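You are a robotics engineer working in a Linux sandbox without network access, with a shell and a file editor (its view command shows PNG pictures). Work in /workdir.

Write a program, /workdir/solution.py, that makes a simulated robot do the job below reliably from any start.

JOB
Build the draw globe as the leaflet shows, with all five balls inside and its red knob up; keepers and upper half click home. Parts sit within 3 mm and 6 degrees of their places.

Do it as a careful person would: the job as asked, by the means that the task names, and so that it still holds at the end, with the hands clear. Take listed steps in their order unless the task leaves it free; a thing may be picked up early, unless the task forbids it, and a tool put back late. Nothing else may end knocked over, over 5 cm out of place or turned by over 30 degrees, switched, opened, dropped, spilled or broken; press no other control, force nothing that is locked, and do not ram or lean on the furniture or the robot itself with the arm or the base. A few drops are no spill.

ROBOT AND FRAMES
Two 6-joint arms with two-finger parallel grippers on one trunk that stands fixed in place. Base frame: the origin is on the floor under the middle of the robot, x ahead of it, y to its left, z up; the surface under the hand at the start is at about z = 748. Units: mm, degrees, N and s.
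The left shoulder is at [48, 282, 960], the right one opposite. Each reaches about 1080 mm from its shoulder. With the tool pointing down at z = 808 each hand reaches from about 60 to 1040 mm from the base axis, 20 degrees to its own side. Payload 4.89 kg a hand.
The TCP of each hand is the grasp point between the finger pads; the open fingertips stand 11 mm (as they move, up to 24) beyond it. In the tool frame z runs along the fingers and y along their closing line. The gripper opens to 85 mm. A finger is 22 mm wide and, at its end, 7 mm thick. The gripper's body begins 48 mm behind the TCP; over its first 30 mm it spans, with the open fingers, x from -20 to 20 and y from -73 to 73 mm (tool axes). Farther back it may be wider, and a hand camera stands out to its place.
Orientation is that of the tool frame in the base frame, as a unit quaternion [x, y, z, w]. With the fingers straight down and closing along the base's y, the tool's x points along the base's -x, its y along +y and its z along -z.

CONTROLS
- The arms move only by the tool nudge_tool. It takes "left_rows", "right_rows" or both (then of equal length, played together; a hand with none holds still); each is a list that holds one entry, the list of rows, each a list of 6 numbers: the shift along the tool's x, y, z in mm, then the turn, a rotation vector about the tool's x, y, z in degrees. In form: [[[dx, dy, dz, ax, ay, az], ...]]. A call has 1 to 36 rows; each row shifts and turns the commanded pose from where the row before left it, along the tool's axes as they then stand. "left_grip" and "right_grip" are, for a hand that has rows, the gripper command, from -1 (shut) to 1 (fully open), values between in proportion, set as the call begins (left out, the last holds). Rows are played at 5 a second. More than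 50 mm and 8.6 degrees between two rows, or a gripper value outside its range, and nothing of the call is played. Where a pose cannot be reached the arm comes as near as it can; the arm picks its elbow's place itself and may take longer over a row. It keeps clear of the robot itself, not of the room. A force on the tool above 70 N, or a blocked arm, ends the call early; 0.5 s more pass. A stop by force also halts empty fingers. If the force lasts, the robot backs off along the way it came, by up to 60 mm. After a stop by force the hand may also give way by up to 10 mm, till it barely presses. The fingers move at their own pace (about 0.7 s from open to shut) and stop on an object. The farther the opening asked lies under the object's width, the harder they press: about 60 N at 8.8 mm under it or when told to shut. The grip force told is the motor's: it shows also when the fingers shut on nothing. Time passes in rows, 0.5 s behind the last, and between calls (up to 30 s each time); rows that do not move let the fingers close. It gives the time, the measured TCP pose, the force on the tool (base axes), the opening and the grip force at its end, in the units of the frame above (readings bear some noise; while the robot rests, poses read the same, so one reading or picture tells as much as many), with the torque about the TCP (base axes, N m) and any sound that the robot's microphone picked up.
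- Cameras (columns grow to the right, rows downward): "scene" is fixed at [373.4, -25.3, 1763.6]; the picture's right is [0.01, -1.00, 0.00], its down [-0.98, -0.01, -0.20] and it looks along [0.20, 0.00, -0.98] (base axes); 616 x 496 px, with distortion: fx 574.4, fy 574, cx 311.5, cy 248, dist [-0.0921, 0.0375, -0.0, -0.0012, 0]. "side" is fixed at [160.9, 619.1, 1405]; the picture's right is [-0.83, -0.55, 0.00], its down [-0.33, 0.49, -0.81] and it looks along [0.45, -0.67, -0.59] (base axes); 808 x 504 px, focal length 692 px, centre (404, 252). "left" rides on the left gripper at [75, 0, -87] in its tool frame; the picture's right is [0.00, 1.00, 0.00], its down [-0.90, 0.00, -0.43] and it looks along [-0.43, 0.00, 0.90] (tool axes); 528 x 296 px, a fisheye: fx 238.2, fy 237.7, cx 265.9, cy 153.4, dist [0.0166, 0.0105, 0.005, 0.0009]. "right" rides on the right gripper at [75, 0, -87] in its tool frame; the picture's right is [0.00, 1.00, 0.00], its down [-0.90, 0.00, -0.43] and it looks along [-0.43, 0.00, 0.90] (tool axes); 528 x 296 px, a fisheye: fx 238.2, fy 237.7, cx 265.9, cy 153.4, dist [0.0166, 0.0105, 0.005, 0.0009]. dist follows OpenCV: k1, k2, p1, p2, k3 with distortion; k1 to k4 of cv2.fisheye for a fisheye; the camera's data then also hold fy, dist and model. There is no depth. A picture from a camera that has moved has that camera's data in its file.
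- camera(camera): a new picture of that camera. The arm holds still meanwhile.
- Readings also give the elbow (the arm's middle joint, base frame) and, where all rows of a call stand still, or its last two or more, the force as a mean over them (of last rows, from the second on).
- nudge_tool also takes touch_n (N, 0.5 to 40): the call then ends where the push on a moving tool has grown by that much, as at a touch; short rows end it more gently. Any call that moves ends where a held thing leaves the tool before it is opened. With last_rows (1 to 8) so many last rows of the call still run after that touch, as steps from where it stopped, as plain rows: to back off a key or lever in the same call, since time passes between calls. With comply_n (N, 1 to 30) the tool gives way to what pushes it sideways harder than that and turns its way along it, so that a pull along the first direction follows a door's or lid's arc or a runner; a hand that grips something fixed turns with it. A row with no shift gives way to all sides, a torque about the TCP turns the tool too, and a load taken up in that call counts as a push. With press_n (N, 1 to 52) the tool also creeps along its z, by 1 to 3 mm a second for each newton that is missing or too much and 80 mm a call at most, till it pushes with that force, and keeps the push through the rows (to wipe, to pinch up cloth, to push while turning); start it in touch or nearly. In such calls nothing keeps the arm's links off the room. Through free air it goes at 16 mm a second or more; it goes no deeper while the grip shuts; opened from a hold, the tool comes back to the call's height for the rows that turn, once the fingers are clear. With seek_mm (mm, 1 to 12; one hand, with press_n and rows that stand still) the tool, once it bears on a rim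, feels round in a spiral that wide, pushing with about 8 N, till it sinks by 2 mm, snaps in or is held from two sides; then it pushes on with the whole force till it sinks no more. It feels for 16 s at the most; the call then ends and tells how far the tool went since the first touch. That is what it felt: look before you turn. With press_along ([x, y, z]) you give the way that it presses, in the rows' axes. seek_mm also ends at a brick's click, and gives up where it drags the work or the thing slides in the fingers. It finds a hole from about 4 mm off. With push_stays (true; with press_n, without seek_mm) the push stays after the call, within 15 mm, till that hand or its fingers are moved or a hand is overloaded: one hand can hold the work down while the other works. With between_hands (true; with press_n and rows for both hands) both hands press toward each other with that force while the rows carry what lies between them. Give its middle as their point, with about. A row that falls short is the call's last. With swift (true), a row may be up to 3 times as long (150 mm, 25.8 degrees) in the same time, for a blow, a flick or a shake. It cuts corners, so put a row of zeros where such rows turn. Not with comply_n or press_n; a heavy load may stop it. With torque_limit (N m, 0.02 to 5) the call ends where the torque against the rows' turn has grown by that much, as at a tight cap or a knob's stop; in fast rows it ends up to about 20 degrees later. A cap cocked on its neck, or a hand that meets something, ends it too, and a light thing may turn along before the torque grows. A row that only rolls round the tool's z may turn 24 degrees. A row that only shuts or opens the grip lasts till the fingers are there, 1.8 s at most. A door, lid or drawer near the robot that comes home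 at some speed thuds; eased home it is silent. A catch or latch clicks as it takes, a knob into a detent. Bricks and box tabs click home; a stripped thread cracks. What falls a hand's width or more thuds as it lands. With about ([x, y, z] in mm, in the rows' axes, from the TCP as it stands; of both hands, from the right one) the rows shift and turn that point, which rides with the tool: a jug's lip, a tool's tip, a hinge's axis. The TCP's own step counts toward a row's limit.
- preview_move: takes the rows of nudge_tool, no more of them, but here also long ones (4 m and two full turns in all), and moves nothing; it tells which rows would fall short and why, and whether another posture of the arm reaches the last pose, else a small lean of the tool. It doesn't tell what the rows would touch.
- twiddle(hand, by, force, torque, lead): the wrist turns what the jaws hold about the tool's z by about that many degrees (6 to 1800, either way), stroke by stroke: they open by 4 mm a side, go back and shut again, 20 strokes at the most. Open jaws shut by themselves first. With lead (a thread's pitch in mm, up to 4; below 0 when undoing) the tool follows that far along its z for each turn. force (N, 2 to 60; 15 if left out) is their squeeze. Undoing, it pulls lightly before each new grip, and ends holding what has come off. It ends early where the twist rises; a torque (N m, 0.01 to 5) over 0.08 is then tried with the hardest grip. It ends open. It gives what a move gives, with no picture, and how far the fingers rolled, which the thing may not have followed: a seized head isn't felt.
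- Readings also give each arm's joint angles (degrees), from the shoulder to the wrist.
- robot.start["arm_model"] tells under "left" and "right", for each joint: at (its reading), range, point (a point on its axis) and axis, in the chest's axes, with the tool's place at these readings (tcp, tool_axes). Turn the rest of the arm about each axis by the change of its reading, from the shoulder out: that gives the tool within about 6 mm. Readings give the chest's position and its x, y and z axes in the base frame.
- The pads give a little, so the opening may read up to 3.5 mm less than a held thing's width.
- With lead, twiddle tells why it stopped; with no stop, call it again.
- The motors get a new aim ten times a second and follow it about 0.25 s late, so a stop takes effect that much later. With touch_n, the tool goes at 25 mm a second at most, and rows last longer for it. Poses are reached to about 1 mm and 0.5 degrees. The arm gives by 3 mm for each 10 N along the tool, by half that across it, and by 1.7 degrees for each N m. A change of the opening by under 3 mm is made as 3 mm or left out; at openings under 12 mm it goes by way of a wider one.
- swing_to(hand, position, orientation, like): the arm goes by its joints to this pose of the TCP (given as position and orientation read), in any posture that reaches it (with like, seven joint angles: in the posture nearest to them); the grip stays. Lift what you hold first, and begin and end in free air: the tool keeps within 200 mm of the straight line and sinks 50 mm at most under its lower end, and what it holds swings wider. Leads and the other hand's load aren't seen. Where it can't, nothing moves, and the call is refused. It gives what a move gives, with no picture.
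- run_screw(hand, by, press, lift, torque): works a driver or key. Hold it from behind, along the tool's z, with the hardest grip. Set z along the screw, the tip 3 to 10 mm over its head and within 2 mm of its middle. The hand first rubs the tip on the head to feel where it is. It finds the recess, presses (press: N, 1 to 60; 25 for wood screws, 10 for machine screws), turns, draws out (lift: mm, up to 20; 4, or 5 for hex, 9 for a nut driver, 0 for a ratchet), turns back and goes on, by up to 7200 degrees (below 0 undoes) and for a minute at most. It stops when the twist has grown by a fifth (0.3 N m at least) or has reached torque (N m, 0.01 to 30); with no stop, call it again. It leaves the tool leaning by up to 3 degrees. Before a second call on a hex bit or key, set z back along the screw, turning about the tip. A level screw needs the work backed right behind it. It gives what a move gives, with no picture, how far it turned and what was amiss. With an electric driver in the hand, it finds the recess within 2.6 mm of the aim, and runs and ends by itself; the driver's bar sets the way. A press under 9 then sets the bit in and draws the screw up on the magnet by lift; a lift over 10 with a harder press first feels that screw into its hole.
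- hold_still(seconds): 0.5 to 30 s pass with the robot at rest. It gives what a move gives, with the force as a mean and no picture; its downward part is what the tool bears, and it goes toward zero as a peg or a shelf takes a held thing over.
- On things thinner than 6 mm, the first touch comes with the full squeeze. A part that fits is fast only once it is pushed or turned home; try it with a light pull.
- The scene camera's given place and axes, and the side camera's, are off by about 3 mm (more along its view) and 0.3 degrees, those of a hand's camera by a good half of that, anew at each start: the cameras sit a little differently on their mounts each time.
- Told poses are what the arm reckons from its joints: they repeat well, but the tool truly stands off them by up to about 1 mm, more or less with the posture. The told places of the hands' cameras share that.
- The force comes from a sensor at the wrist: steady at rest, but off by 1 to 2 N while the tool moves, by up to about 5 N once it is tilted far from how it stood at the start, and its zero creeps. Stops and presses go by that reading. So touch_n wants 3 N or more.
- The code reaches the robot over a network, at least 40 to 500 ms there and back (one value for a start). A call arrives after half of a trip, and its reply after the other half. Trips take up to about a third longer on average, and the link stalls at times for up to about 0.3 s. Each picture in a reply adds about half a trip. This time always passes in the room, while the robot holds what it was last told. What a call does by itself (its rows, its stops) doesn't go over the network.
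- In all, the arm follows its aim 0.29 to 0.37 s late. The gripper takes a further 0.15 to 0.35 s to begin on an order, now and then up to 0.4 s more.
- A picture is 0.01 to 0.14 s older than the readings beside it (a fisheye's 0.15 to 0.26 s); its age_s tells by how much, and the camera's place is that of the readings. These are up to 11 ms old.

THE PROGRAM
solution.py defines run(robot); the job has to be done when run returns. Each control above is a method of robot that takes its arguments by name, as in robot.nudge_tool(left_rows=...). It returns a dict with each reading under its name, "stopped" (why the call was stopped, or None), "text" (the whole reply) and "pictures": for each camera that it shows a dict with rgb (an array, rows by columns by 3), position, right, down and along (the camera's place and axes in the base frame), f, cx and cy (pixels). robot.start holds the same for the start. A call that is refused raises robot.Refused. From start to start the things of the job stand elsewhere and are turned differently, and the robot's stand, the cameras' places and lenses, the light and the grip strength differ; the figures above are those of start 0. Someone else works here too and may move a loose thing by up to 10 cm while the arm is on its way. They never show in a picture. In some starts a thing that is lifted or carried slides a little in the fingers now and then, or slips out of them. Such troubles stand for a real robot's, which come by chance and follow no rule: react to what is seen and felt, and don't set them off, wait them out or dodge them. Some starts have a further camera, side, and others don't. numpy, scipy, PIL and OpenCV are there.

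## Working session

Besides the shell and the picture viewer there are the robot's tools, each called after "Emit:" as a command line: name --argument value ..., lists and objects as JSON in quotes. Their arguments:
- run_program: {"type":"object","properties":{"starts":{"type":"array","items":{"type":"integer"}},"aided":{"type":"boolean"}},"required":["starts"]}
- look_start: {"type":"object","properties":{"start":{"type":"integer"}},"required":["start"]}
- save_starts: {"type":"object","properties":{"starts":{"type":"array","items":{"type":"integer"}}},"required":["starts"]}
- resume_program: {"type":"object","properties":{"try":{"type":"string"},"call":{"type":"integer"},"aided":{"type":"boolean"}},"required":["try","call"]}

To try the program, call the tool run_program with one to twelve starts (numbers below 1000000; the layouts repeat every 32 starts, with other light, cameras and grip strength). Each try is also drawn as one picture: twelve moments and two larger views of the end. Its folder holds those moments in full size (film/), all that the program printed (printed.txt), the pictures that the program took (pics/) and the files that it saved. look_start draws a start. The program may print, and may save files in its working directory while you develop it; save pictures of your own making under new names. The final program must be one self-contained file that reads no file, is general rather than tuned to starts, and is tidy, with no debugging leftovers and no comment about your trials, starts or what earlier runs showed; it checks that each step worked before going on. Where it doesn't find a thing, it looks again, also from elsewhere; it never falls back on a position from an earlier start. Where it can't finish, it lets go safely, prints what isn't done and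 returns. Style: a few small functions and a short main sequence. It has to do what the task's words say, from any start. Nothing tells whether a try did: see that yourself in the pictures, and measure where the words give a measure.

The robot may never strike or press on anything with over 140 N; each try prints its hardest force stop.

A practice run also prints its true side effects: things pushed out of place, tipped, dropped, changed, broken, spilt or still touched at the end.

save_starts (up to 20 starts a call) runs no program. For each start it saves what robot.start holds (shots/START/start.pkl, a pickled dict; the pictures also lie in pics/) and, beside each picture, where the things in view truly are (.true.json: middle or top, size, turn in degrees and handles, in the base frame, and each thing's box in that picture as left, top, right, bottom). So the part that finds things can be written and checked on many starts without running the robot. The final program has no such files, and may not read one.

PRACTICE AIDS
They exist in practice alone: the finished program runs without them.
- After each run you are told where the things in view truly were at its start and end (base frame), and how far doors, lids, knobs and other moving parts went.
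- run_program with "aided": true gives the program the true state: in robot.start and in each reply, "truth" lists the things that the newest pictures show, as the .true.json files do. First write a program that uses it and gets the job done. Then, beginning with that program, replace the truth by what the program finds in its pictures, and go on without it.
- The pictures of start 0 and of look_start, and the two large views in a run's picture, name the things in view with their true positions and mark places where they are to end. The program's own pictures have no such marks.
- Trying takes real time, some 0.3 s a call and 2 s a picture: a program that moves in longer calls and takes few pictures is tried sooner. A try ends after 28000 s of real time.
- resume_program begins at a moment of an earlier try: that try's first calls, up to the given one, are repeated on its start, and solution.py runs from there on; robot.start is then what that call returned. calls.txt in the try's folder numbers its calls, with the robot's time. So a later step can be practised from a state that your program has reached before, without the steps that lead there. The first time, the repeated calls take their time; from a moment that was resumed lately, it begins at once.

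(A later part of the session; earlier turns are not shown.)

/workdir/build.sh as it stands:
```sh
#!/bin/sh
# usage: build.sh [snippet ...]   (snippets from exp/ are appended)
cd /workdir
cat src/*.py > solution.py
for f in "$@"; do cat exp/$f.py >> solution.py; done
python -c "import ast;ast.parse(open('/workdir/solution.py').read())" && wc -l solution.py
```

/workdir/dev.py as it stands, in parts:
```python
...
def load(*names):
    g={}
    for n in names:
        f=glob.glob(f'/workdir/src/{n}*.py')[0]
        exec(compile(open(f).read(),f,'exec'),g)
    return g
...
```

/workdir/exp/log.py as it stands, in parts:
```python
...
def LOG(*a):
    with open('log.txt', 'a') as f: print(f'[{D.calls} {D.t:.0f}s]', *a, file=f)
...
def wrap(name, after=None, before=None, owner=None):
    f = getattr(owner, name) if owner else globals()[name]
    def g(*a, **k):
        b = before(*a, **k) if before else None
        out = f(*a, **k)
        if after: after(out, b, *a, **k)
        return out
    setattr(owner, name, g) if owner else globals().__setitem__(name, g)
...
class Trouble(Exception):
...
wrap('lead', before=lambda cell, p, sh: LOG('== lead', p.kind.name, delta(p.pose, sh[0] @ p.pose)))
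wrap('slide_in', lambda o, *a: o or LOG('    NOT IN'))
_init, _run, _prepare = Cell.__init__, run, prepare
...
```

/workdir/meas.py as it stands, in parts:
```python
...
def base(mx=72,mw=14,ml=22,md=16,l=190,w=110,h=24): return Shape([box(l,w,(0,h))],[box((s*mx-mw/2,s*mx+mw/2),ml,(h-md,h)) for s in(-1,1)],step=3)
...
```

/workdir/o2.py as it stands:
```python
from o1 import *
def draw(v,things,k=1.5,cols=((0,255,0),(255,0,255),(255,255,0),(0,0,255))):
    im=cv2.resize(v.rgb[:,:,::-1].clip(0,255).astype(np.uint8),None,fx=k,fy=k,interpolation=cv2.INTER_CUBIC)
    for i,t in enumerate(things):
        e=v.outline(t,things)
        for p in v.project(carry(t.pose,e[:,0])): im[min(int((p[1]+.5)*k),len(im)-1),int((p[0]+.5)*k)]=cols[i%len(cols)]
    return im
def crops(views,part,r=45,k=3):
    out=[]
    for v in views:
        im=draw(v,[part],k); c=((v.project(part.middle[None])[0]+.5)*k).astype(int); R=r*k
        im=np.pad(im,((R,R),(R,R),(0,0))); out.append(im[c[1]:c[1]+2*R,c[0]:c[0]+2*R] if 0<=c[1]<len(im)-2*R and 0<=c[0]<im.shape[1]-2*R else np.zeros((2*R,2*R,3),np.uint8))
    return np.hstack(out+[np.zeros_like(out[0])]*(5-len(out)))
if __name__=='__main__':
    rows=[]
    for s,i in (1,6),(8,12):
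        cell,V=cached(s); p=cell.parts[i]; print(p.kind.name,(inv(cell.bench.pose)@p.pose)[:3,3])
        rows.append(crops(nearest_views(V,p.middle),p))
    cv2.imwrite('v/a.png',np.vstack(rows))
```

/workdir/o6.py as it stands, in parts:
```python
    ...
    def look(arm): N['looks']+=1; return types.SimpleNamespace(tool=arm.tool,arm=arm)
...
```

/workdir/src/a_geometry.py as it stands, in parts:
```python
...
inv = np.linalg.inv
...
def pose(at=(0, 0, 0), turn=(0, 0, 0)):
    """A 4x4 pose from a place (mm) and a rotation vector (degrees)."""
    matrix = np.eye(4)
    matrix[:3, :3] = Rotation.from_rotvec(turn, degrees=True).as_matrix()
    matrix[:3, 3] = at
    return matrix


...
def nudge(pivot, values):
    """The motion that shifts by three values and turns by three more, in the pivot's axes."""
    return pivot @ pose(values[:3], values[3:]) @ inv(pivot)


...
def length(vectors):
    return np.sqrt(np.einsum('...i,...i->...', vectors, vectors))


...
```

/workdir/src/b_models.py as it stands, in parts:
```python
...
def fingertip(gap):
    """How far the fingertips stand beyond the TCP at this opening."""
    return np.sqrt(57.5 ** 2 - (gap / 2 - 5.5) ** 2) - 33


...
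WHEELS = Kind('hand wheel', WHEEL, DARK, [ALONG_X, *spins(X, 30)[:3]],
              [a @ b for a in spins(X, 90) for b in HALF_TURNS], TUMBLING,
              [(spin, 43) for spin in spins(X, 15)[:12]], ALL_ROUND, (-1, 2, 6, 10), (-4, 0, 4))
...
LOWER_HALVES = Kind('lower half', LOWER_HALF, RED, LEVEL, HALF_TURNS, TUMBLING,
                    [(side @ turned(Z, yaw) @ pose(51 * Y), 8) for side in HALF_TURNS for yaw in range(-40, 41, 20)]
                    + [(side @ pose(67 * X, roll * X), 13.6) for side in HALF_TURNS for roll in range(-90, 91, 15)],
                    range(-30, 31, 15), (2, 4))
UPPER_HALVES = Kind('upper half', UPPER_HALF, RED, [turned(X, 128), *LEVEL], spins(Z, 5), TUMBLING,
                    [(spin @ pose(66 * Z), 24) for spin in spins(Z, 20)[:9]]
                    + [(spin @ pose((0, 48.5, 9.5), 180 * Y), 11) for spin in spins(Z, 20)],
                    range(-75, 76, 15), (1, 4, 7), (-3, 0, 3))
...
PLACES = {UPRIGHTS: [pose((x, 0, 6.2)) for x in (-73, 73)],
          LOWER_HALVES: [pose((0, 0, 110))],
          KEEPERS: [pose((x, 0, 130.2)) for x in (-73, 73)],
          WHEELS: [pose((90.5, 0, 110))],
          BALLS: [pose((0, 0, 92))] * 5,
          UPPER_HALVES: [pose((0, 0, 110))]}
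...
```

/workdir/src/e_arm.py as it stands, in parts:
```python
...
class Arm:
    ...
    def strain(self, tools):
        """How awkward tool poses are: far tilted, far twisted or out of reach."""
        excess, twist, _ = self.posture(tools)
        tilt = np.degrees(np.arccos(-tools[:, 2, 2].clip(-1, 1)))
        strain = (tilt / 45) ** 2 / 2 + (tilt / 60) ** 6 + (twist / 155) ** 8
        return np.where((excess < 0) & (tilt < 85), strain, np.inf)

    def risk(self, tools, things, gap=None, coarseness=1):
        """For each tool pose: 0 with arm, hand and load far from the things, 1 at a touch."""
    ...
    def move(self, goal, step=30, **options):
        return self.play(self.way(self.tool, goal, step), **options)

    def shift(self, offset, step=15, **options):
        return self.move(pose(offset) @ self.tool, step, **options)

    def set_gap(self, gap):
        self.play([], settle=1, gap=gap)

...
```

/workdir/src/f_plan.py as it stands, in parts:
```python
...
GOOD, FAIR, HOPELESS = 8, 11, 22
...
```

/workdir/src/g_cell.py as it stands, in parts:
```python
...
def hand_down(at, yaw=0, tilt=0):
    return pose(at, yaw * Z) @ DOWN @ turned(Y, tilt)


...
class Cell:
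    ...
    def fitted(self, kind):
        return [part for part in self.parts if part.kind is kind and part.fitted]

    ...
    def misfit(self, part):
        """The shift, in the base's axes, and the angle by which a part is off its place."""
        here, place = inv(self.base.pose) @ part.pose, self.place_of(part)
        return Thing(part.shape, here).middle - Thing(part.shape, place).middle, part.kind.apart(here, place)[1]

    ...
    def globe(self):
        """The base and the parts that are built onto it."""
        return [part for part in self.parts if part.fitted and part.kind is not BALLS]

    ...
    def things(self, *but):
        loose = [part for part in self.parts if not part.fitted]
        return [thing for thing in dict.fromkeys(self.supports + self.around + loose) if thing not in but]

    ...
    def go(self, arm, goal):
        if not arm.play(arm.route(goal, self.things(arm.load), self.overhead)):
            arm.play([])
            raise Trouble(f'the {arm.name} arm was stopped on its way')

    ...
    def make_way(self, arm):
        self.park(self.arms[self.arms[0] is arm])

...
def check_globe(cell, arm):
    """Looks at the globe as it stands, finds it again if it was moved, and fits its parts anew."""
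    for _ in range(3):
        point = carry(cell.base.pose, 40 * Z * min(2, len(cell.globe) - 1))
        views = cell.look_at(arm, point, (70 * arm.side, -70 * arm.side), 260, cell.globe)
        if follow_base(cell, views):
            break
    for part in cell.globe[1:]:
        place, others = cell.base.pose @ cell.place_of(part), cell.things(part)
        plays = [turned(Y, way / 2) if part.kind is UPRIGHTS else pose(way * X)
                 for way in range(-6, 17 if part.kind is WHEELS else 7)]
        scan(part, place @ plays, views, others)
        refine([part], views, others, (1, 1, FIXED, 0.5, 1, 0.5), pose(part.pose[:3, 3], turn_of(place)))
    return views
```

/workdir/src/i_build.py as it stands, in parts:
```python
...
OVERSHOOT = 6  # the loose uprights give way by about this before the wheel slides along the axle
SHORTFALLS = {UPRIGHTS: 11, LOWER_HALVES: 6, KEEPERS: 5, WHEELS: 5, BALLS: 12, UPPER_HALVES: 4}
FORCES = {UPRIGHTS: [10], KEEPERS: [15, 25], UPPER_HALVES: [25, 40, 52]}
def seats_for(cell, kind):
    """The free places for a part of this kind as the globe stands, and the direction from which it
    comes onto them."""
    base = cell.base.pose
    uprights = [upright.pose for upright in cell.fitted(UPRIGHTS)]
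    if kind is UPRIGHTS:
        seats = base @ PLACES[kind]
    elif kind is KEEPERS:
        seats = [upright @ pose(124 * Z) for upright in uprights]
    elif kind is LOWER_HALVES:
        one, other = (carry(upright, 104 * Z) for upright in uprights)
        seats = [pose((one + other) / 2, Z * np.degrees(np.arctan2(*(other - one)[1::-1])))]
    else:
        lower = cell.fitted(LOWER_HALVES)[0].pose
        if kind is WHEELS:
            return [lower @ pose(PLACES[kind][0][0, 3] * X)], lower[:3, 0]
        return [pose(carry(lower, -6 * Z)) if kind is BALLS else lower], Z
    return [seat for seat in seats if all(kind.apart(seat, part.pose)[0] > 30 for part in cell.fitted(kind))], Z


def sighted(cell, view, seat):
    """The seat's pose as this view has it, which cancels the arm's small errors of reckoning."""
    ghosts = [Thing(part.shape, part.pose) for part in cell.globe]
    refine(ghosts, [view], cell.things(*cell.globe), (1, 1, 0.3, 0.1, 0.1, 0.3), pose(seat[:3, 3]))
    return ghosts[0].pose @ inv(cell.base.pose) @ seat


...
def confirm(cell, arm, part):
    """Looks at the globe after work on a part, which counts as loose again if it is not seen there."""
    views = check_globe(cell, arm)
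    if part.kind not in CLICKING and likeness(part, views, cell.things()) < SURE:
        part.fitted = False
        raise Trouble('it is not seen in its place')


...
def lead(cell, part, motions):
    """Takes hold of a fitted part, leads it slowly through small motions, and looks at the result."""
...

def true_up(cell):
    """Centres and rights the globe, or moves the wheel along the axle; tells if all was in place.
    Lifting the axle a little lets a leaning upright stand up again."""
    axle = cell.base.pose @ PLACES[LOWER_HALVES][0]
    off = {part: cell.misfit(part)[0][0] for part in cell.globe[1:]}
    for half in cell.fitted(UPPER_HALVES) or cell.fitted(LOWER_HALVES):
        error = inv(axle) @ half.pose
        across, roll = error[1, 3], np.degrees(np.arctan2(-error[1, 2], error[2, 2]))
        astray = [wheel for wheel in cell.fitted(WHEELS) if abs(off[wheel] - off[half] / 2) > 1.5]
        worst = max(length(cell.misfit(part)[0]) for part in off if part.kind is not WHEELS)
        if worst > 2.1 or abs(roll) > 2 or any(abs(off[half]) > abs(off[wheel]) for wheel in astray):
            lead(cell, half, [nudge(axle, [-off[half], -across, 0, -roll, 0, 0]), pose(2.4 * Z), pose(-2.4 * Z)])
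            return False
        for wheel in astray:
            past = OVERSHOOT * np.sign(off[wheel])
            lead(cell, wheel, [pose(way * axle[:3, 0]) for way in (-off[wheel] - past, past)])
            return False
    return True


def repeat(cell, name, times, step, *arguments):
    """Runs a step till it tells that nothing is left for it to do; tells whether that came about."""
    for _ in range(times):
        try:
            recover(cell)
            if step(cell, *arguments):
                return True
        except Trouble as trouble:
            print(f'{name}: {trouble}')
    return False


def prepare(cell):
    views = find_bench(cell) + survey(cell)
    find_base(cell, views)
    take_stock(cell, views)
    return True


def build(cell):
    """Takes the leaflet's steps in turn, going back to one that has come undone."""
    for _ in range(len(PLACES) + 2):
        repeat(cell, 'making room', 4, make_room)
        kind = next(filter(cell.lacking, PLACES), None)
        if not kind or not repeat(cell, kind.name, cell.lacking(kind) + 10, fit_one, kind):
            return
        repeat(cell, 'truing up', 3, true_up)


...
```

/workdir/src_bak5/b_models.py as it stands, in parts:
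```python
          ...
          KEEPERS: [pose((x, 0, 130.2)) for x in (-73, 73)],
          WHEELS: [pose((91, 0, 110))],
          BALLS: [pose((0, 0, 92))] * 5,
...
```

```bash
cd /workdir
cp -r src src_v2; cat lv.py; grep -n "^def scan" -A16 src/*.py; grep -n "^PLAY\|^STANDOFF\|^GOOD\|^def upward" -A3 src/f_plan.py | head -40; grep -n "^def edge_share" -A16 src/*.py; ls runs/034_start1034/st | grep v | sed 's/v//;s/.pkl//' | sort -n | tail -4
```

```text
"""lv.py RUN call[:x,y,r] ... : overlays the logged state on logged views -> v/a.png"""
from o2 import *
def restore(d,s):
    robot=types.SimpleNamespace(start=common.start(s%32)); cell=Cell(robot); K={k.name:k for k in [*PLACES,BASES]}
    if d['bench'] is not None:
        cell.bench=Part(BENCHES,d['bench']); cell.bench.doubt=1; cell.table.pose=d['bench']
    cell.around=[Thing(SHIRTS,d['around'][0],2),Thing(OTHER_KIT,d['around'][0],3),Thing(OTHER_TRAY,d['around'][0]),Thing(LEAFLET,d['around'][-1],4)] if d['around'] else []
    cell.parts=[Part(K[n],w) for n,w,f in d['parts']]; cell.base=cell.parts[0] if cell.parts else None
    for p,(n,w,f) in zip(cell.parts,d['parts']): p.fitted,p.doubt=f,1 if f else p.doubt
    for a,(m,o,b,t) in zip(cell.arms,d['arms']): a.mount,a.offset,a.bias,a.tool=m,o,b,t
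    return cell
def folder(run): return sorted(glob.glob(f'/workdir/runs/{run}*'))[0]
def lstate(run,n):
    f=folder(run); return restore(pickle.load(open(f'{f}/st/{n}.pkl','rb')),int(f.split('start')[-1]))
def lview(run,n,cell=None):
    f=folder(run); name,p,gap,d,ld,truth=pickle.load(open(f'{f}/st/v{n}.pkl','rb'))
    c=cell or restore(d,int(f.split('start')[-1])); a=c.arms[name=='right']; a.reading=dict(a.reading); a.reading[name+'_finger_gap']=gap
    if ld and not cell: a.load=c.parts[ld]; a.hold=inv(a.tool)@a.load.pose
    v=View(p,a); v.truth=truth; return c,v
def calls(run): return sorted(int(os.path.basename(x)[1:-4]) for x in glob.glob(folder(run)+'/st/v*.pkl'))
if __name__=='__main__':
    ims=[]
    for a in sys.argv[2:]:
        n,_,z=a.partition(':'); cell,v=lview(sys.argv[1],int(n))
        if z:
            x,y,r=map(int,z.split(',')); k=220/r; im=np.pad(draw(v,cell.parts,k),((440,440),(440,440),(0,0))); im=im[int(y*k)+440-185:int(y*k)+440+185,int(x*k)+440-330:int(x*k)+440+330]
        else: im=draw(v,cell.parts,1.25)
        ims.append(cv2.putText(im.copy(),n,(30,30),0,.8,(0,255,255),2))
    ims+=[np.zeros_like(ims[0])]*(len(ims)%2)
    cv2.imwrite('v/a.png',np.vstack([np.hstack(ims[i:i+2]) for i in range(0,len(ims),2)]))
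src/c_vision.py:220:def scan(thing, poses, views, others):
src/c_vision.py-221-    """Puts the thing in that one of the poses which the pictures' edges bear out best."""
src/c_vision.py-222-    thing.pose = max(poses, key=lambda where: edge_share([Thing(thing.shape, where)], views, others))
src/c_vision.py-223-
src/c_vision.py-224-
src/c_vision.py-225-def colour_at(points, colour, views, things):
src/c_vision.py-226-    """The colour's cue at the points, once for each view that shows them."""
src/c_vision.py-227-    return [float(view.colours[round(row), round(column), colour]) for view in views
src/c_vision.py-228-            for column, row in view.project(points[view.sees(points, things)])]
src/c_vision.py-229-
src/c_vision.py-230-
src/c_vision.py-231-def likeness(part, views, others):
src/c_vision.py-232-    """About 1 where the views show the part at its pose, near 0 where not; NaN if it is hidden."""
src/c_vision.py-233-    inside = carry(part.pose, part.kind.probes[0])
src/c_vision.py-234-    opaque = [Thing(other.shape.filled, other.pose) for other in others if other is not part]
src/c_vision.py-235-    colours = colour_at(inside, part.kind.colour, views, opaque)
src/c_vision.py-236-    if len(colours) < len(inside) / 4:
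6:PLAY = 10
7:STANDOFF = 32
8:GOOD, FAIR, HOPELESS = 8, 11, 22
9-
10-
11:def upward(tool):
12-    """A short step up, as nearly upright as the space between the pads allows."""
13-    return 35 * unit(Z - tool[:3, 1] * tool[2, 1])
14-
src/c_vision.py:209:def edge_share(group, views, others=(), unseen=0.0):
src/c_vision.py-210-    """How much of the things' outlines the pictures bear out; `unseen` where they show none."""
src/c_vision.py-211-    weights = [np.full(10, unseen)]
src/c_vision.py-212-    for thing, view in itertools.product(group, views):
src/c_vision.py-213-        edges = view.outline(thing, others)
src/c_vision.py-214-        if len(edges):
src/c_vision.py-215-            spots, normals = view.edge_normals(inv(view.camera) @ thing.pose, edges)
src/c_vision.py-216-            weights.append(view.suited_to(thing).nearest_edges(spots, normals, 0.8)[1])
src/c_vision.py-217-    return np.concatenate(weights).mean()
src/c_vision.py-218-
src/c_vision.py-219-
src/c_vision.py-220-def scan(thing, poses, views, others):
src/c_vision.py-221-    """Puts the thing in that one of the poses which the pictures' edges bear out best."""
src/c_vision.py-222-    thing.pose = max(poses, key=lambda where: edge_share([Thing(thing.shape, where)], views, others))
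src/c_vision.py-223-
src/c_vision.py-224-
src/c_vision.py-225-def colour_at(points, colour, views, things):
417
420
429
431
```

```bash
cd /workdir && cat > tw2.py <<'EOF'
"""true wheel-to-half distance at the end of logged runs"""
import pickle,sys,glob,numpy as np
out=[]
for f in sorted(sum((glob.glob(f'/workdir/runs/{r}_*') for r in sys.argv[1:]),[])):
    C=sorted(int(x.split('/v')[-1][:-4]) for x in glob.glob(f+'/st/v*.pkl')); T={}
    for n in C[-2:]:
        T.update({t['name']:t for t in pickle.load(open(f'{f}/st/v{n}.pkl','rb'))[5]})
    try:
        B=T['draw globe base']; a=np.radians(B['yaw']); x=np.array([np.cos(a),np.sin(a),0])
        w,h=((np.array(T[k]['centre'])-B['centre'])@x for k in ('hand wheel','lower globe half'))
        out.append(f"{f.split('start')[-1]}:{w-h:.1f}/{h:.1f}/t{T['lower globe half'].get('tilt'):.0f}")
    except KeyError: pass
print(' '.join(out))
EOF
python tw2.py 021 022 026 034
```

```text
34:93.0/-2.0/t1 36:91.4/-2.2/t0 45:92.0/-2.0/t0 48:90.0/0.0/t0 50:129.1/1.0/t0 51:92.0/-1.0/t0 52:92.0/-2.0/t1 54:92.0/-2.0/t2 55:90.0/-1.0/t0 57:385.7/-315.6/t51 58:92.0/-1.0/t1 59:92.0/-2.0/t1 60:92.0/-1.0/t1 61:91.9/0.0/t0 62:92.0/-2.0/t0 63:92.1/-1.9/t0 66:93.0/-2.0/t1 82:92.1/-1.0/t2 114:92.0/1.0/t0 115:92.1/-1.0/t0 116:92.0/-2.0/t0 118:93.0/-2.0/t1 119:93.0/-2.0/t0 120:92.0/-2.0/t0 122:91.0/-2.0/t2 123:93.0/-2.0/t1 98:92.0/-2.0/t3 1017:92.0/-2.0/t0 1021:90.9/-2.0/t0 1032:92.0/-1.0/t0 1034:93.2/-1.1/t3
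```

```bash
cd /workdir && python lv.py 034_start1034 429:264,130,100 431:264,130,100 2>&1 | tail -3
```

```text
(no output)
```

View /workdir/v/a.png

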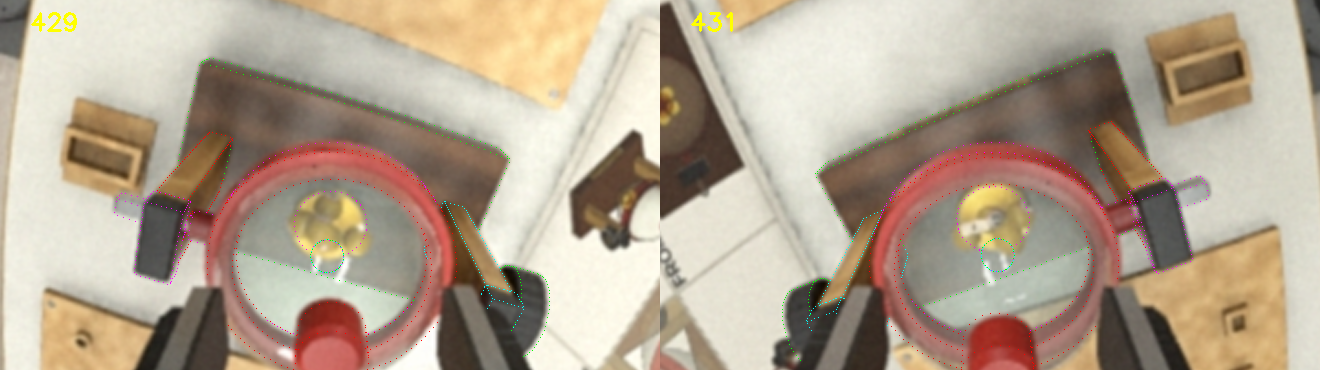

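```bash
cd /workdir && cat ed.py && python - <<'EOF'
import re
def sub(f,a,b):
    s=open(f).read(); assert s.count(a)==1,(f,a,s.count(a)); open(f,'w').write(s.replace(a,b))
B='src/i_build.py'
s=open(B).read()
old=s[s.index('def true_up(cell):'):s.index('def repeat(')]
new='''def true_up(cell):
    """Centres and rights the globe on its axle; tells if all was in place. Lifting the axle a little
    lets a leaning upright stand up again."""
    axle = cell.base.pose @ PLACES[LOWER_HALVES][0]
    off = {part: cell.misfit(part)[0] for part in cell.globe}
    for half in cell.fitted(UPPER_HALVES) or cell.fitted(LOWER_HALVES):
        error = inv(axle) @ half.pose
        across, roll = error[1, 3], np.degrees(np.arctan2(-error[1, 2], error[2, 2]))
        if abs(roll) > 2 or any(length(off[part]) > (1.2 if part.kind is UPPER_HALVES else 2.1) for part in off):
            lead(cell, half, [nudge(axle, [-off[half][0], -across, 0, -roll, 0, 0]), pose(2.4 * Z), pose(-2.4 * Z)])
            return False
    return True


def squeeze_on(cell, wheel):
    """Pinches the wheel's face towards the bowl's wall, so that it slides on without pushing the
    light globe along; tells whether the pad came to bear on the end of the axle."""
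    axle = cell.base.pose @ PLACES[LOWER_HALVES][0]
    grips = [pose(73 * X, roll * X) @ hand_down((fingertip(FLUSH) - 4) * Z, yaw)
             for roll in range(-30, 31, 15) for yaw in (-90, 90)]
    costs = {arm: arm.strain(axle @ grips) + 10 * arm.risk(axle @ grips, cell.things(), 85) for arm in cell.arms}
    arm = min(costs, key=lambda arm: costs[arm].min())
    if costs[arm].min() > FAIR:
        raise Trouble('there is no room to pinch it')
    grip = grips[np.argmin(costs[arm])]
    cell.make_way(arm)
    arm.set_gap(85)
    cell.go(arm, pose(50 * Z) @ axle @ grip)
    tool = sighted(cell, arm.look(), axle) @ grip
    arm.move(pose(50 * Z) @ tool, settle=0)
    if arm.move(tool, 8, touch_n=6):
        arm.set_gap(FLUSH - 4)
    flush = arm.gap < FLUSH + 1
    arm.set_gap(85)
    arm.shift(50 * Z, 10, touch_n=15)
    confirm(cell, arm, wheel)
    return flush


'''
sub(B,old,new)
sub(B,"SHORTFALLS = {","FLUSH = 54.5  # from the bowl's inner wall to the end of the axle\nSHORTFALLS = {")
sub(B,"""            return
        repeat(cell, 'truing up', 3, true_up)""","""            return
        if kind is WHEELS:
            repeat(cell, 'seating the wheel', 3, squeeze_on, *cell.fitted(WHEELS))
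        repeat(cell, 'truing up', 3, true_up)""")
sub('src/b_models.py','pose((90.5, 0, 110))','pose((91, 0, 110))')
sub('src/g_cell.py',"40 * Z * min(2, len(cell.globe) - 1))","37 * Z * min(3, len(cell.globe) - 1))")
sub('src/g_cell.py',"-70 * arm.side), 260, cell.globe)","-70 * arm.side), 240, cell.globe)")
sub('exp/log.py',"wrap('slide_in',","wrap('squeeze_on', lambda o, *a: LOG('== lead squeezed', o))\nwrap('set_gap', lambda o, b, arm, g: g == FLUSH - 4 and LOG(f'    press pinch gap {arm.gap:.1f} grip', arm.reading[arm.name + '_gripper_force'], np.array(arm.reading[arm.name + '_contact_force'])), owner=Arm)\nwrap('slide_in',")
EOF
./build.sh && cat o6.py && cat layouts.txt | head -c 600
```

```text
def sub(p,*pairs):
    p='/workdir/'+p; s=open(p).read()
    for a,b in zip(pairs[::2],pairs[1::2]):
        assert s.count(a)==1,(p,a,s.count(a)); s=s.replace(a,b)
    open(p,'w').write(s)
1765 solution.py
"""kinematic dry run with perfect vision on cached cells (o6.py 5) or on a logged state (o6.py 017_start5:40)"""
from lv import *
import traceback
def sim(cell,tag,job=None):
    t0=time.time(); N={'rows':0,'looks':0}
    def play(arm,tools,settle=2,gap=None,**o):
        N['rows']+=len(tools)+settle; arm.reading=dict(arm.reading); arm.clicked=True
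        if tools:
            ok=arm.posture(np.array(tools))[0]<0.02
            if not ok.all(): print(tag,'  unreachable rows in',[f.name for f in traceback.extract_stack()[-4:-1]])
            arm.follow(tools[-1])
        if gap is not None: arm.reading[arm.name+'_finger_gap']=gap or N.get('w',0)
        if o.get("touch_n")==5 and len(tools)>10 and arm.load.kind not in (WHEELS,BALLS) and sys._getframe(3).f_code.co_name=='slide_in': arm.follow(pose(6*Z)@arm.tool); return False
        return o.get("touch_n")!=5 or len(tools)>10
    def look(arm): N['looks']+=1; return types.SimpleNamespace(tool=arm.tool,arm=arm)
    Arm.play,Arm.look=play,look
    g.update(scan=lambda t,poses,*a:setattr(t,'pose',poses[20 if t.kind is BASES else 6] if t.fitted else poses[0]),refine=lambda *a:None,likeness=lambda *a:1.,edge_share=lambda *a:.6,still_there=lambda *a:True,read_roll=lambda *a:None,has_slid=lambda *a:False,colour_at=lambda *a:[0],take_stock=lambda *a:None)
    def pick(cell,gr,views): os.environ.get('V') and print('   pick',gr.part.kind.name,gr.arm and gr.arm.name,round(gr.cost,1),gr.width,(inv(cell.bench.pose)@gr.part.pose)[:3,3],gr.part.pose[2,:3]); N['w']=gr.width; N['g']=gr; pick_up(cell,gr,views)
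    def lay(cell,arm,seat): p=arm.load; lay_down(cell,arm,seat); up=seat[2,:3]; lv_=np.eye(3)[np.argmax(abs(up))]*np.sign(up[np.argmax(abs(up))]); seat=seat@pose(turn=unit(np.cross(lv_,up))*np.degrees(np.arccos((lv_@up).clip(-1,1)))) if p.kind in (KEEPERS,UPRIGHTS) else seat; seat=pose(20*Z)@seat; p.pose=pose(-distance(cell.supports,carry(seat,p.shape.points)).min()*Z)@seat; print(tag,'  stopover',p.kind.name)
    g.update(pick_up=pick,lay_down=lay,prepare=lambda c:None)
    def tr(s,m):
        if 'touch it' in m: return
        print(tag,'TROUBLE',m,[f.name for f in traceback.extract_stack()[-6:-1]]); raise SystemError
    Trouble.__init__=tr
    try:
        job() if job else (survey(cell), build(cell)); [cell.park(a) for a in cell.arms]
    except SystemError: pickle.dump([(a.tool,a.hold) for a in cell.arms],open('/tmp/fail.pkl','wb'))
    except Trouble: traceback.print_exc(limit=-4,file=sys.stdout)
    print(tag,'done',N['rows'],N['looks'],f'{time.time()-t0:.0f}s',flush=True)
for a in sys.argv[1:] if __name__=='__main__' else []:
    sim(lstate(*a.split(':')) if ':' in a else cached(int(a))[0],a)
019_start0:40 019_start1:40 022_start66:40 020_start35:63 021_start36:40 018_start5:40 020_start38:40 019_start7:40 020_start40:40 019_start9:40 020_start42:40 020_start43:40 020_start44:40 021_start45:40 019_start14:40 020_start47:40 021_start48:40 018_start17:40 022_start82:40 021_start51:40 021_start52:63 018_start21:40 021_start54:40 021_start55:40 020_start56:40 022_start57:40 022_start58:40 022_start59:40 022_start60:65 022_start61:40 022_start62:40 022_start63:40
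```

```bash
cd /workdir && L=($(cat layouts.txt)); (OMP_NUM_THREADS=1 timeout 560 python o6.py ${L[@]:0:16} > /tmp/d1.txt 2>&1 &  OMP_NUM_THREADS=1 timeout 560 python o6.py ${L[@]:16:16} > /tmp/d2.txt 2>&1; wait); cat /tmp/d1.txt /tmp/d2.txt | grep -v stopover | sed 's/_start/:/; s/:[0-9]* done/ ok/' | tr '\n' ';' | cut -c1-2500
```

```text
Traceback (most recent call last):;  File "/workdir/o6.py", line 31, in <module>;    sim(lstate(*a.split(':')) if ':' in a else cached(int(a))[0],a);    ~~~^^^^^^^^^^^^^^^^^^^^^^^^^^^^^^^^^^^^^^^^^^^^^^^^^^^^^^^^^^^^;  File "/workdir/o6.py", line 26, in sim;    job() if job else (survey(cell), build(cell)); [cell.park(a) for a in cell.arms];                                     ~~~~~^^^^^^;  File "/workdir/src/i_build.py", line 216, in build;    repeat(cell, 'truing up', 3, true_up);    ~~~~~~^^^^^^^^^^^^^^^^^^^^^^^^^^^^^^^;  File "/workdir/src/i_build.py", line 193, in repeat;    if step(cell, *arguments):;       ~~~~^^^^^^^^^^^^^^^^^^;  File "/workdir/src/i_build.py", line 153, in true_up;    off = {part: cell.misfit(part)[0] for part in cell.globe};                 ~~~~~~~~~~~^^^^^^;  File "/workdir/src/g_cell.py", line 47, in misfit;    here, place = inv(self.base.pose) @ part.pose, self.place_of(part);                                                   ~~~~~~~~~~~~~^^^^^^;  File "/workdir/src/g_cell.py", line 43, in place_of;    return min(PLACES[part.kind], key=lambda place: part.kind.apart(part.pose, self.base.pose @ place)[0]);               ~~~~~~^^^^^^^^^^^;KeyError: <Kind object at 0x7f49f1fa1590>;Traceback (most recent call last):;  File "/workdir/o6.py", line 31, in <module>;    sim(lstate(*a.split(':')) if ':' in a else cached(int(a))[0],a);    ~~~^^^^^^^^^^^^^^^^^^^^^^^^^^^^^^^^^^^^^^^^^^^^^^^^^^^^^^^^^^^^;  File "/workdir/o6.py",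 line 26, in sim;    job() if job else (survey(cell), build(cell)); [cell.park(a) for a in cell.arms];                                     ~~~~~^^^^^^;  File "/workdir/src/i_build.py", line 216, in build;    repeat(cell, 'truing up', 3, true_up);    ~~~~~~^^^^^^^^^^^^^^^^^^^^^^^^^^^^^^^;  File "/workdir/src/i_build.py", line 193, in repeat;    if step(cell, *arguments):;       ~~~~^^^^^^^^^^^^^^^^^^;  File "/workdir/src/i_build.py", line 153, in true_up;    off = {part: cell.misfit(part)[0] for part in cell.globe};                 ~~~~~~~~~~~^^^^^^;  File "/workdir/src/g_cell.py", line 47, in misfit;    here, place = inv(self.base.pose) @ part.pose, self.place_of(part);                                                   ~~~~~~~~~~~~~^^^^^^;  File "/workdir/src/g_cell.py", line 43, in place_of;    return min(PLACES[part.kind], key=lambda place: part.kind.apart(part.pose, self.base.pose @ place)[0]);               ~~~~~~^^^^^^^^^^^;KeyError: <Kind object at 0x7fda112a1590>;
```

```bash
cd /workdir && python -c "
from ed import sub
sub('src/i_build.py','for part in cell.globe}','for part in cell.globe[1:]}')" && ./build.sh && L=($(cat layouts.txt)); (OMP_NUM_THREADS=1 timeout 560 python o6.py ${L[@]:0:16} > /tmp/d1.txt 2>&1 &  OMP_NUM_THREADS=1 timeout 560 python o6.py ${L[@]:16:16} > /tmp/d2.txt 2>&1; wait); cat /tmp/d1.txt /tmp/d2.txt | grep -v stopover | sed 's/.*_start//; s/:[0-9]* done.* / ok /' | tr '\n' ';' | cut -c1-1500
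```

```text
1765 solution.py
0 ok 21s;1 ok 23s;66 ok 25s;35 ok 17s;36 ok 21s;5 ok 28s;38 ok 72s;7 ok 29s;40 ok 48s;9 ok 17s;42 ok 35s;43 ok 29s;44 ok 16s;45 ok 49s;14 ok 23s;47 ok 48s;48 ok 33s;17 ok 17s;82 ok 34s;51 ok 39s;52 ok 19s;21 ok 24s;54 ok 19s;55 ok 19s;56 ok 67s;57 ok 29s;58 ok 22s;59 ok 41s;60 ok 36s;61 ok 27s;62 ok 28s;63 ok 20s;
```

```bash
cd /workdir && ./build.sh log
```

```text
1850 solution.py
```

Emit:
run_program --starts '[1034,1032,1021,142,131]' --aided true

```text
start 1034: the program ran to its end; ended at 1015 s after 418 calls; force stops 0; side effects: none; picture: runs/035_start1034/film.png
truly, at the start (base frame, mm): draw globe base middle [708.0, -41.0, 752.0], turned 2.0 degrees; forked upright middle [594.0, 81.0, 807.0], turned -8.0 degrees; forked upright middle [570.0, 12.0, 799.0], turned -169.0 degrees; lower globe half middle [755.0, 138.0, 779.0], turned -90.0 degrees; number ball middle [847.0, -325.0, 747.0], turned 176.0 degrees; number ball middle [517.0, -332.0, 747.0], turned 140.0 degrees; number ball middle [532.0, -198.0, 755.0], turned 159.0 degrees; number ball middle [509.0, -239.0, 747.0], turned 63.0 degrees; number ball middle [618.0, -138.0, 747.0], turned 12.0 degrees; hand wheel middle [558.0, -143.0, 761.0], turned -19.0 degrees; axle keeper middle [519.0, 5.0, 748.0], turned 55.0 degrees; axle keeper middle [589.0, 245.0, 748.0], turned 41.0 degrees; upper globe half middle [728.0, -205.0, 785.0], turned -164.0 degrees; drip catcher middle [630.0, -480.0, 761.0], turned -90.0 degrees; thumb nut middle [560.0, -480.0, 756.0], turned -90.0 degrees; batter funnel middle [755.0, -515.0, 800.0], turned -90.0 degrees
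truly, at the end (base frame, mm): draw globe base middle [708.0, -41.0, 752.0], turned 2.0 degrees; forked upright middle [635.0, -44.0, 805.0], turned 2.0 degrees; forked upright middle [781.0, -39.0, 805.0], turned -178.0 degrees; lower globe half middle [708.0, -41.0, 825.0], turned 2.0 degrees; number ball middle [697.0, -37.0, 813.0], turned 102.0 degrees; number ball middle [713.0, -43.0, 813.0], turned -144.0 degrees; number ball middle [700.0, -51.0, 813.0], turned 118.0 degrees; number ball middle [714.0, -28.0, 813.0], turned 146.0 degrees; number ball middle [726.0, -50.0, 817.0], turned 75.0 degrees; hand wheel middle [801.0, -38.0, 850.0], turned 4.0 degrees; axle keeper middle [635.0, -44.0, 867.0], turned -177.0 degrees; axle keeper middle [781.0, -39.0, 867.0], turned -178.0 degrees; upper globe half middle [708.0, -43.0, 887.0], turned -172.0 degrees; thumb nut middle [560.0, -555.0, 756.0], turned -90.0 degrees; thumb nut middle [560.0, -480.0, 756.0], turned -90.0 degrees; folded blue t-shirt middle [656.0, 408.0, 791.0], turned -90.0 degrees
The draw globe is built.

start 1032: the program ran to its end; ended at 1028 s after 409 calls; force stops 0; side effects: none; picture: runs/035_start1032/film.png
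truly, at the start (base frame, mm): draw globe base middle [690.0, 30.0, 752.0], turned -90.0 degrees; forked upright middle [654.0, 187.0, 807.0], turned 34.0 degrees; forked upright middle [594.0, 105.0, 799.0], turned 130.0 degrees; lower globe half middle [755.0, 238.0, 779.0], turned -90.0 degrees; number ball middle [588.0, -62.0, 747.0], turned -112.0 degrees; number ball middle [539.0, 113.0, 747.0], turned 35.0 degrees; number ball middle [497.0, -295.0, 747.0], turned 155.0 degrees; number ball middle [806.0, -16.0, 747.0], turned 38.0 degrees; number ball middle [506.0, -252.0, 747.0], turned 122.0 degrees; hand wheel middle [803.0, -49.0, 761.0], turned 87.0 degrees; axle keeper middle [507.0, -36.0, 748.0], turned 47.0 degrees; axle keeper middle [556.0, -73.0, 750.0], turned 62.0 degrees; upper globe half middle [720.0, -210.0, 785.0], turned 129.0 degrees; thumb nut middle [560.0, -380.0, 756.0], turned -90.0 degrees; drip catcher middle [630.0, -380.0, 761.0], turned -90.0 degrees; folded blue t-shirt middle [656.0, 508.0, 791.0], turned -90.0 degrees
truly, at the end (base frame, mm): draw globe base middle [690.0, 30.0, 752.0], turned -90.0 degrees; forked upright middle [690.0, 103.0, 805.0], turned 90.0 degrees; forked upright middle [690.0, -43.0, 805.0], turned 90.0 degrees; lower globe half middle [690.0, 30.0, 825.0], turned -90.0 degrees; number ball middle [694.0, 18.0, 813.0], turned -138.0 degrees; number ball middle [702.0, 35.0, 813.0], turned 57.0 degrees; number ball middle [677.0, 25.0, 813.0], turned 155.0 degrees; number ball middle [689.0, 31.0, 820.0], turned -36.0 degrees; number ball middle [689.0, 44.0, 813.0], turned 4.0 degrees; hand wheel middle [690.0, -62.0, 850.0], turned 90.0 degrees; axle keeper middle [690.0, -43.0, 867.0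], turned -89.0 degrees; axle keeper middle [690.0, 103.0, 867.0], turned 90.0 degrees; upper globe half middle [690.0, 30.0, 888.0], turned 110.0 degrees; folded blue t-shirt middle [656.0, 508.0, 791.0], turned -90.0 degrees; bridge bar middle [560.0, -625.0, 754.0], turned -90.0 degrees; thumb nut middle [560.0, -455.0, 756.0], turned -90.0 degrees
The draw globe is built.

start 1021: the program ran to its end; ended at 1055 s after 452 calls; force stops 0; side effects: none; picture: runs/035_start1021/film.png
truly, at the start (base frame, mm): draw globe base middle [723.0, 35.0, 752.0], turned 8.0 degrees; forked upright middle [588.0, 122.0, 799.0], turned 106.0 degrees; forked upright middle [539.0, 354.0, 799.0], turned -113.0 degrees; lower globe half middle [755.0, 238.0, 779.0], turned -90.0 degrees; number ball middle [514.0, -51.0, 747.0], turned -49.0 degrees; number ball middle [491.0, 82.0, 747.0], turned 179.0 degrees; number ball middle [547.0, -36.0, 747.0], turned 70.0 degrees; number ball middle [532.0, -285.0, 747.0], turned 149.0 degrees; number ball middle [807.0, -56.0, 747.0], turned 92.0 degrees; hand wheel middle [515.0, 153.0, 761.0], turned 19.0 degrees; axle keeper middle [501.0, 205.0, 748.0], turned 85.0 degrees; axle keeper middle [693.0, 365.0, 748.0], turned -87.0 degrees; upper globe half middle [715.0, -177.0, 785.0], turned -75.0 degrees; thumb nut middle [560.0, -380.0, 756.0], turned -90.0 degrees; drip catcher middle [630.0, -380.0, 761.0], turned -90.0 degrees; batter funnel middle [755.0, -415.0, 800.0], turned -90.0 degrees
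truly, at the end (base frame, mm): draw globe base middle [706.0, 32.0, 752.0], turned 8.0 degrees; forked upright middle [779.0, 43.0, 805.0], turned 8.0 degrees; forked upright middle [634.0, 22.0, 805.0], turned -172.0 degrees; lower globe half middle [707.0, 33.0, 825.0], turned -172.0 degrees; number ball middle [711.0, 45.0, 813.0], turned -122.0 degrees; number ball middle [697.0, 40.0, 813.0], turned -42.0 degrees; number ball middle [696.0, 25.0, 813.0], turned -46.0 degrees; number ball middle [720.0, 32.0, 813.0], turned 81.0 degrees; number ball middle [710.0, 21.0, 813.0], turned 134.0 degrees; hand wheel middle [797.0, 46.0, 850.0], turned 8.0 degrees; axle keeper middle [779.0, 43.0, 867.0], turned -172.0 degrees; axle keeper middle [634.0, 22.0, 867.0], turned -172.0 degrees; upper globe half middle [707.0, 32.0, 888.0], turned -89.0 degrees; folded blue t-shirt middle [656.0, 508.0, 791.0], turned -90.0 degrees; bridge bar middle [560.0, -625.0, 754.0], turned -90.0 degrees; thumb nut middle [560.0, -455.0, 756.0], turned -90.0 degrees
The draw globe is built.

start 142: the program ran to its end; ended at 1784 s after 667 calls; force stops 0; side effects: none; picture: runs/035_start142/film.png
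truly, at the start (base frame, mm): draw globe base middle [715.0, -24.0, 752.0], turned 95.0 degrees; forked upright middle [781.0, -371.0, 778.0], turned -91.0 degrees; forked upright middle [832.0, -258.0, 807.0], turned 150.0 degrees; lower globe half middle [645.0, -238.0, 779.0], turned 90.0 degrees; number ball middle [558.0, 244.0, 747.0], turned -56.0 degrees; number ball middle [772.0, 125.0, 755.0], turned 77.0 degrees; number ball middle [674.0, 114.0, 755.0], turned 56.0 degrees; number ball middle [863.0, 257.0, 755.0], turned 172.0 degrees; number ball middle [907.0, 185.0, 747.0], turned -79.0 degrees; hand wheel middle [868.0, -134.0, 761.0], turned -162.0 degrees; axle keeper middle [741.0, -363.0, 748.0], turned 92.0 degrees; axle keeper middle [855.0, 52.0, 748.0], turned -96.0 degrees; upper globe half middle [640.0, 195.0, 785.0], turned 90.0 degrees; draw globe leaflet middle [459.0, -30.0, 873.0], turned 90.0 degrees; batter funnel middle [645.0, 415.0, 800.0], turned 90.0 degrees; folded blue t-shirt middle [744.0, -508.0, 791.0], turned 90.0 degrees
truly, at the end (base frame, mm): draw globe base middle [717.0, -42.0, 752.0], turned 95.0 degrees; forked upright middle [711.0, 30.0, 805.0], turned 95.0 degrees; forked upright middle [724.0, -115.0, 805.0], turned 95.0 degrees; lower globe half middle [718.0, -44.0, 825.0], turned 95.0 degrees; number ball middle [558.0, 244.0, 747.0], turned -56.0 degrees; number ball middle [772.0, 125.0, 755.0], turned 77.0 degrees; number ball middle [674.0, 114.0, 755.0], turned 56.0 degrees; number ball middle [863.0, 257.0, 755.0], turned 172.0 degrees; number ball middle [907.0, 185.0, 747.0], turned -79.0 degrees; hand wheel middle [707.0, 64.0, 762.0], turned 95.0 degrees; axle keeper middle [711.0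, 30.0, 867.0], turned -82.0 degrees; axle keeper middle [724.0, -115.0, 867.0], turned 97.0 degrees; upper globe half middle [640.0, 195.0, 785.0], turned 90.0 degrees; batter dispenser leaflet middle [459.0, 625.0, 873.0], turned 90.0 degrees; batter funnel middle [645.0, 415.0, 800.0], turned 90.0 degrees; square post middle [620.0, 795.0, 829.0], turned 90.0 degrees
upright: it slid in the fingers
upright: it is not seen in its place
keeper: it slipped out of the fingers
hand wheel: it is not seen in its place
hand wheel: it is not where it was
hand wheel: it is not where it was
Not done: hand wheel not fitted (1); ball not fitted (5); upper half not fitted (1)

start 131: the program ran to its end; ended at 1149 s after 465 calls; force stops 0; side effects: none; picture: runs/035_start131/film.png
truly, at the start (base frame, mm): draw globe base middle [707.0, 14.0, 752.0], turned -8.0 degrees; forked upright middle [666.0, 366.0, 799.0], turned -96.0 degrees; forked upright middle [555.0, -38.0, 799.0], turned -163.0 degrees; lower globe half middle [755.0, 238.0, 779.0], turned -90.0 degrees; number ball middle [691.0, -273.0, 747.0], turned -33.0 degrees; number ball middle [597.0, -11.0, 747.0], turned -174.0 degrees; number ball middle [616.0, -207.0, 763.0], turned 179.0 degrees; number ball middle [521.0, 128.0, 747.0], turned 127.0 degrees; number ball middle [563.0, -219.0, 755.0], turned -9.0 degrees; hand wheel middle [503.0, -134.0, 761.0], turned -165.0 degrees; axle keeper middle [569.0, 362.0, 748.0], turned 70.0 degrees; axle keeper middle [507.0, 78.0, 748.0], turned -107.0 degrees; upper globe half middle [711.0, -187.0, 785.0], turned 176.0 degrees; batter funnel middle [755.0, -415.0, 800.0], turned -90.0 degrees; drip catcher middle [630.0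, -380.0, 761.0], turned -90.0 degrees; thumb nut middle [560.0, -380.0, 756.0], turned -90.0 degrees
truly, at the end (base frame, mm): draw globe base middle [688.0, 17.0, 752.0], turned -7.0 degrees; forked upright middle [616.0, 27.0, 805.0], turned 173.0 degrees; forked upright middle [761.0, 8.0, 805.0], turned 173.0 degrees; lower globe half middle [689.0, 18.0, 825.0], turned 173.0 degrees; number ball middle [693.0, 6.0, 813.0], turned 52.0 degrees; number ball middle [678.0, 26.0, 813.0], turned 165.0 degrees; number ball middle [679.0, 11.0, 813.0], turned 124.0 degrees; number ball middle [702.0, 19.0, 813.0], turned 131.0 degrees; number ball middle [693.0, 31.0, 813.0], turned -174.0 degrees; hand wheel middle [780.0, 6.0, 850.0], turned -7.0 degrees; axle keeper middle [616.0, 27.0, 867.0], turned 173.0 degrees; axle keeper middle [761.0, 8.0, 867.0], turned 173.0 degrees; upper globe half middle [689.0, 17.0, 888.0], turned 162.0 degrees; folded blue t-shirt middle [656.0, 508.0, 791.0], turned -90.0 degrees; bridge bar middle [560.0, -625.0, 754.0], turned -90.0 degrees; thumb nut middle [560.0, -455.0, 756.0], turned -90.0 degrees
upright: it slipped out of the fingers
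hand wheel: it does not go in
The draw globe is built.
```

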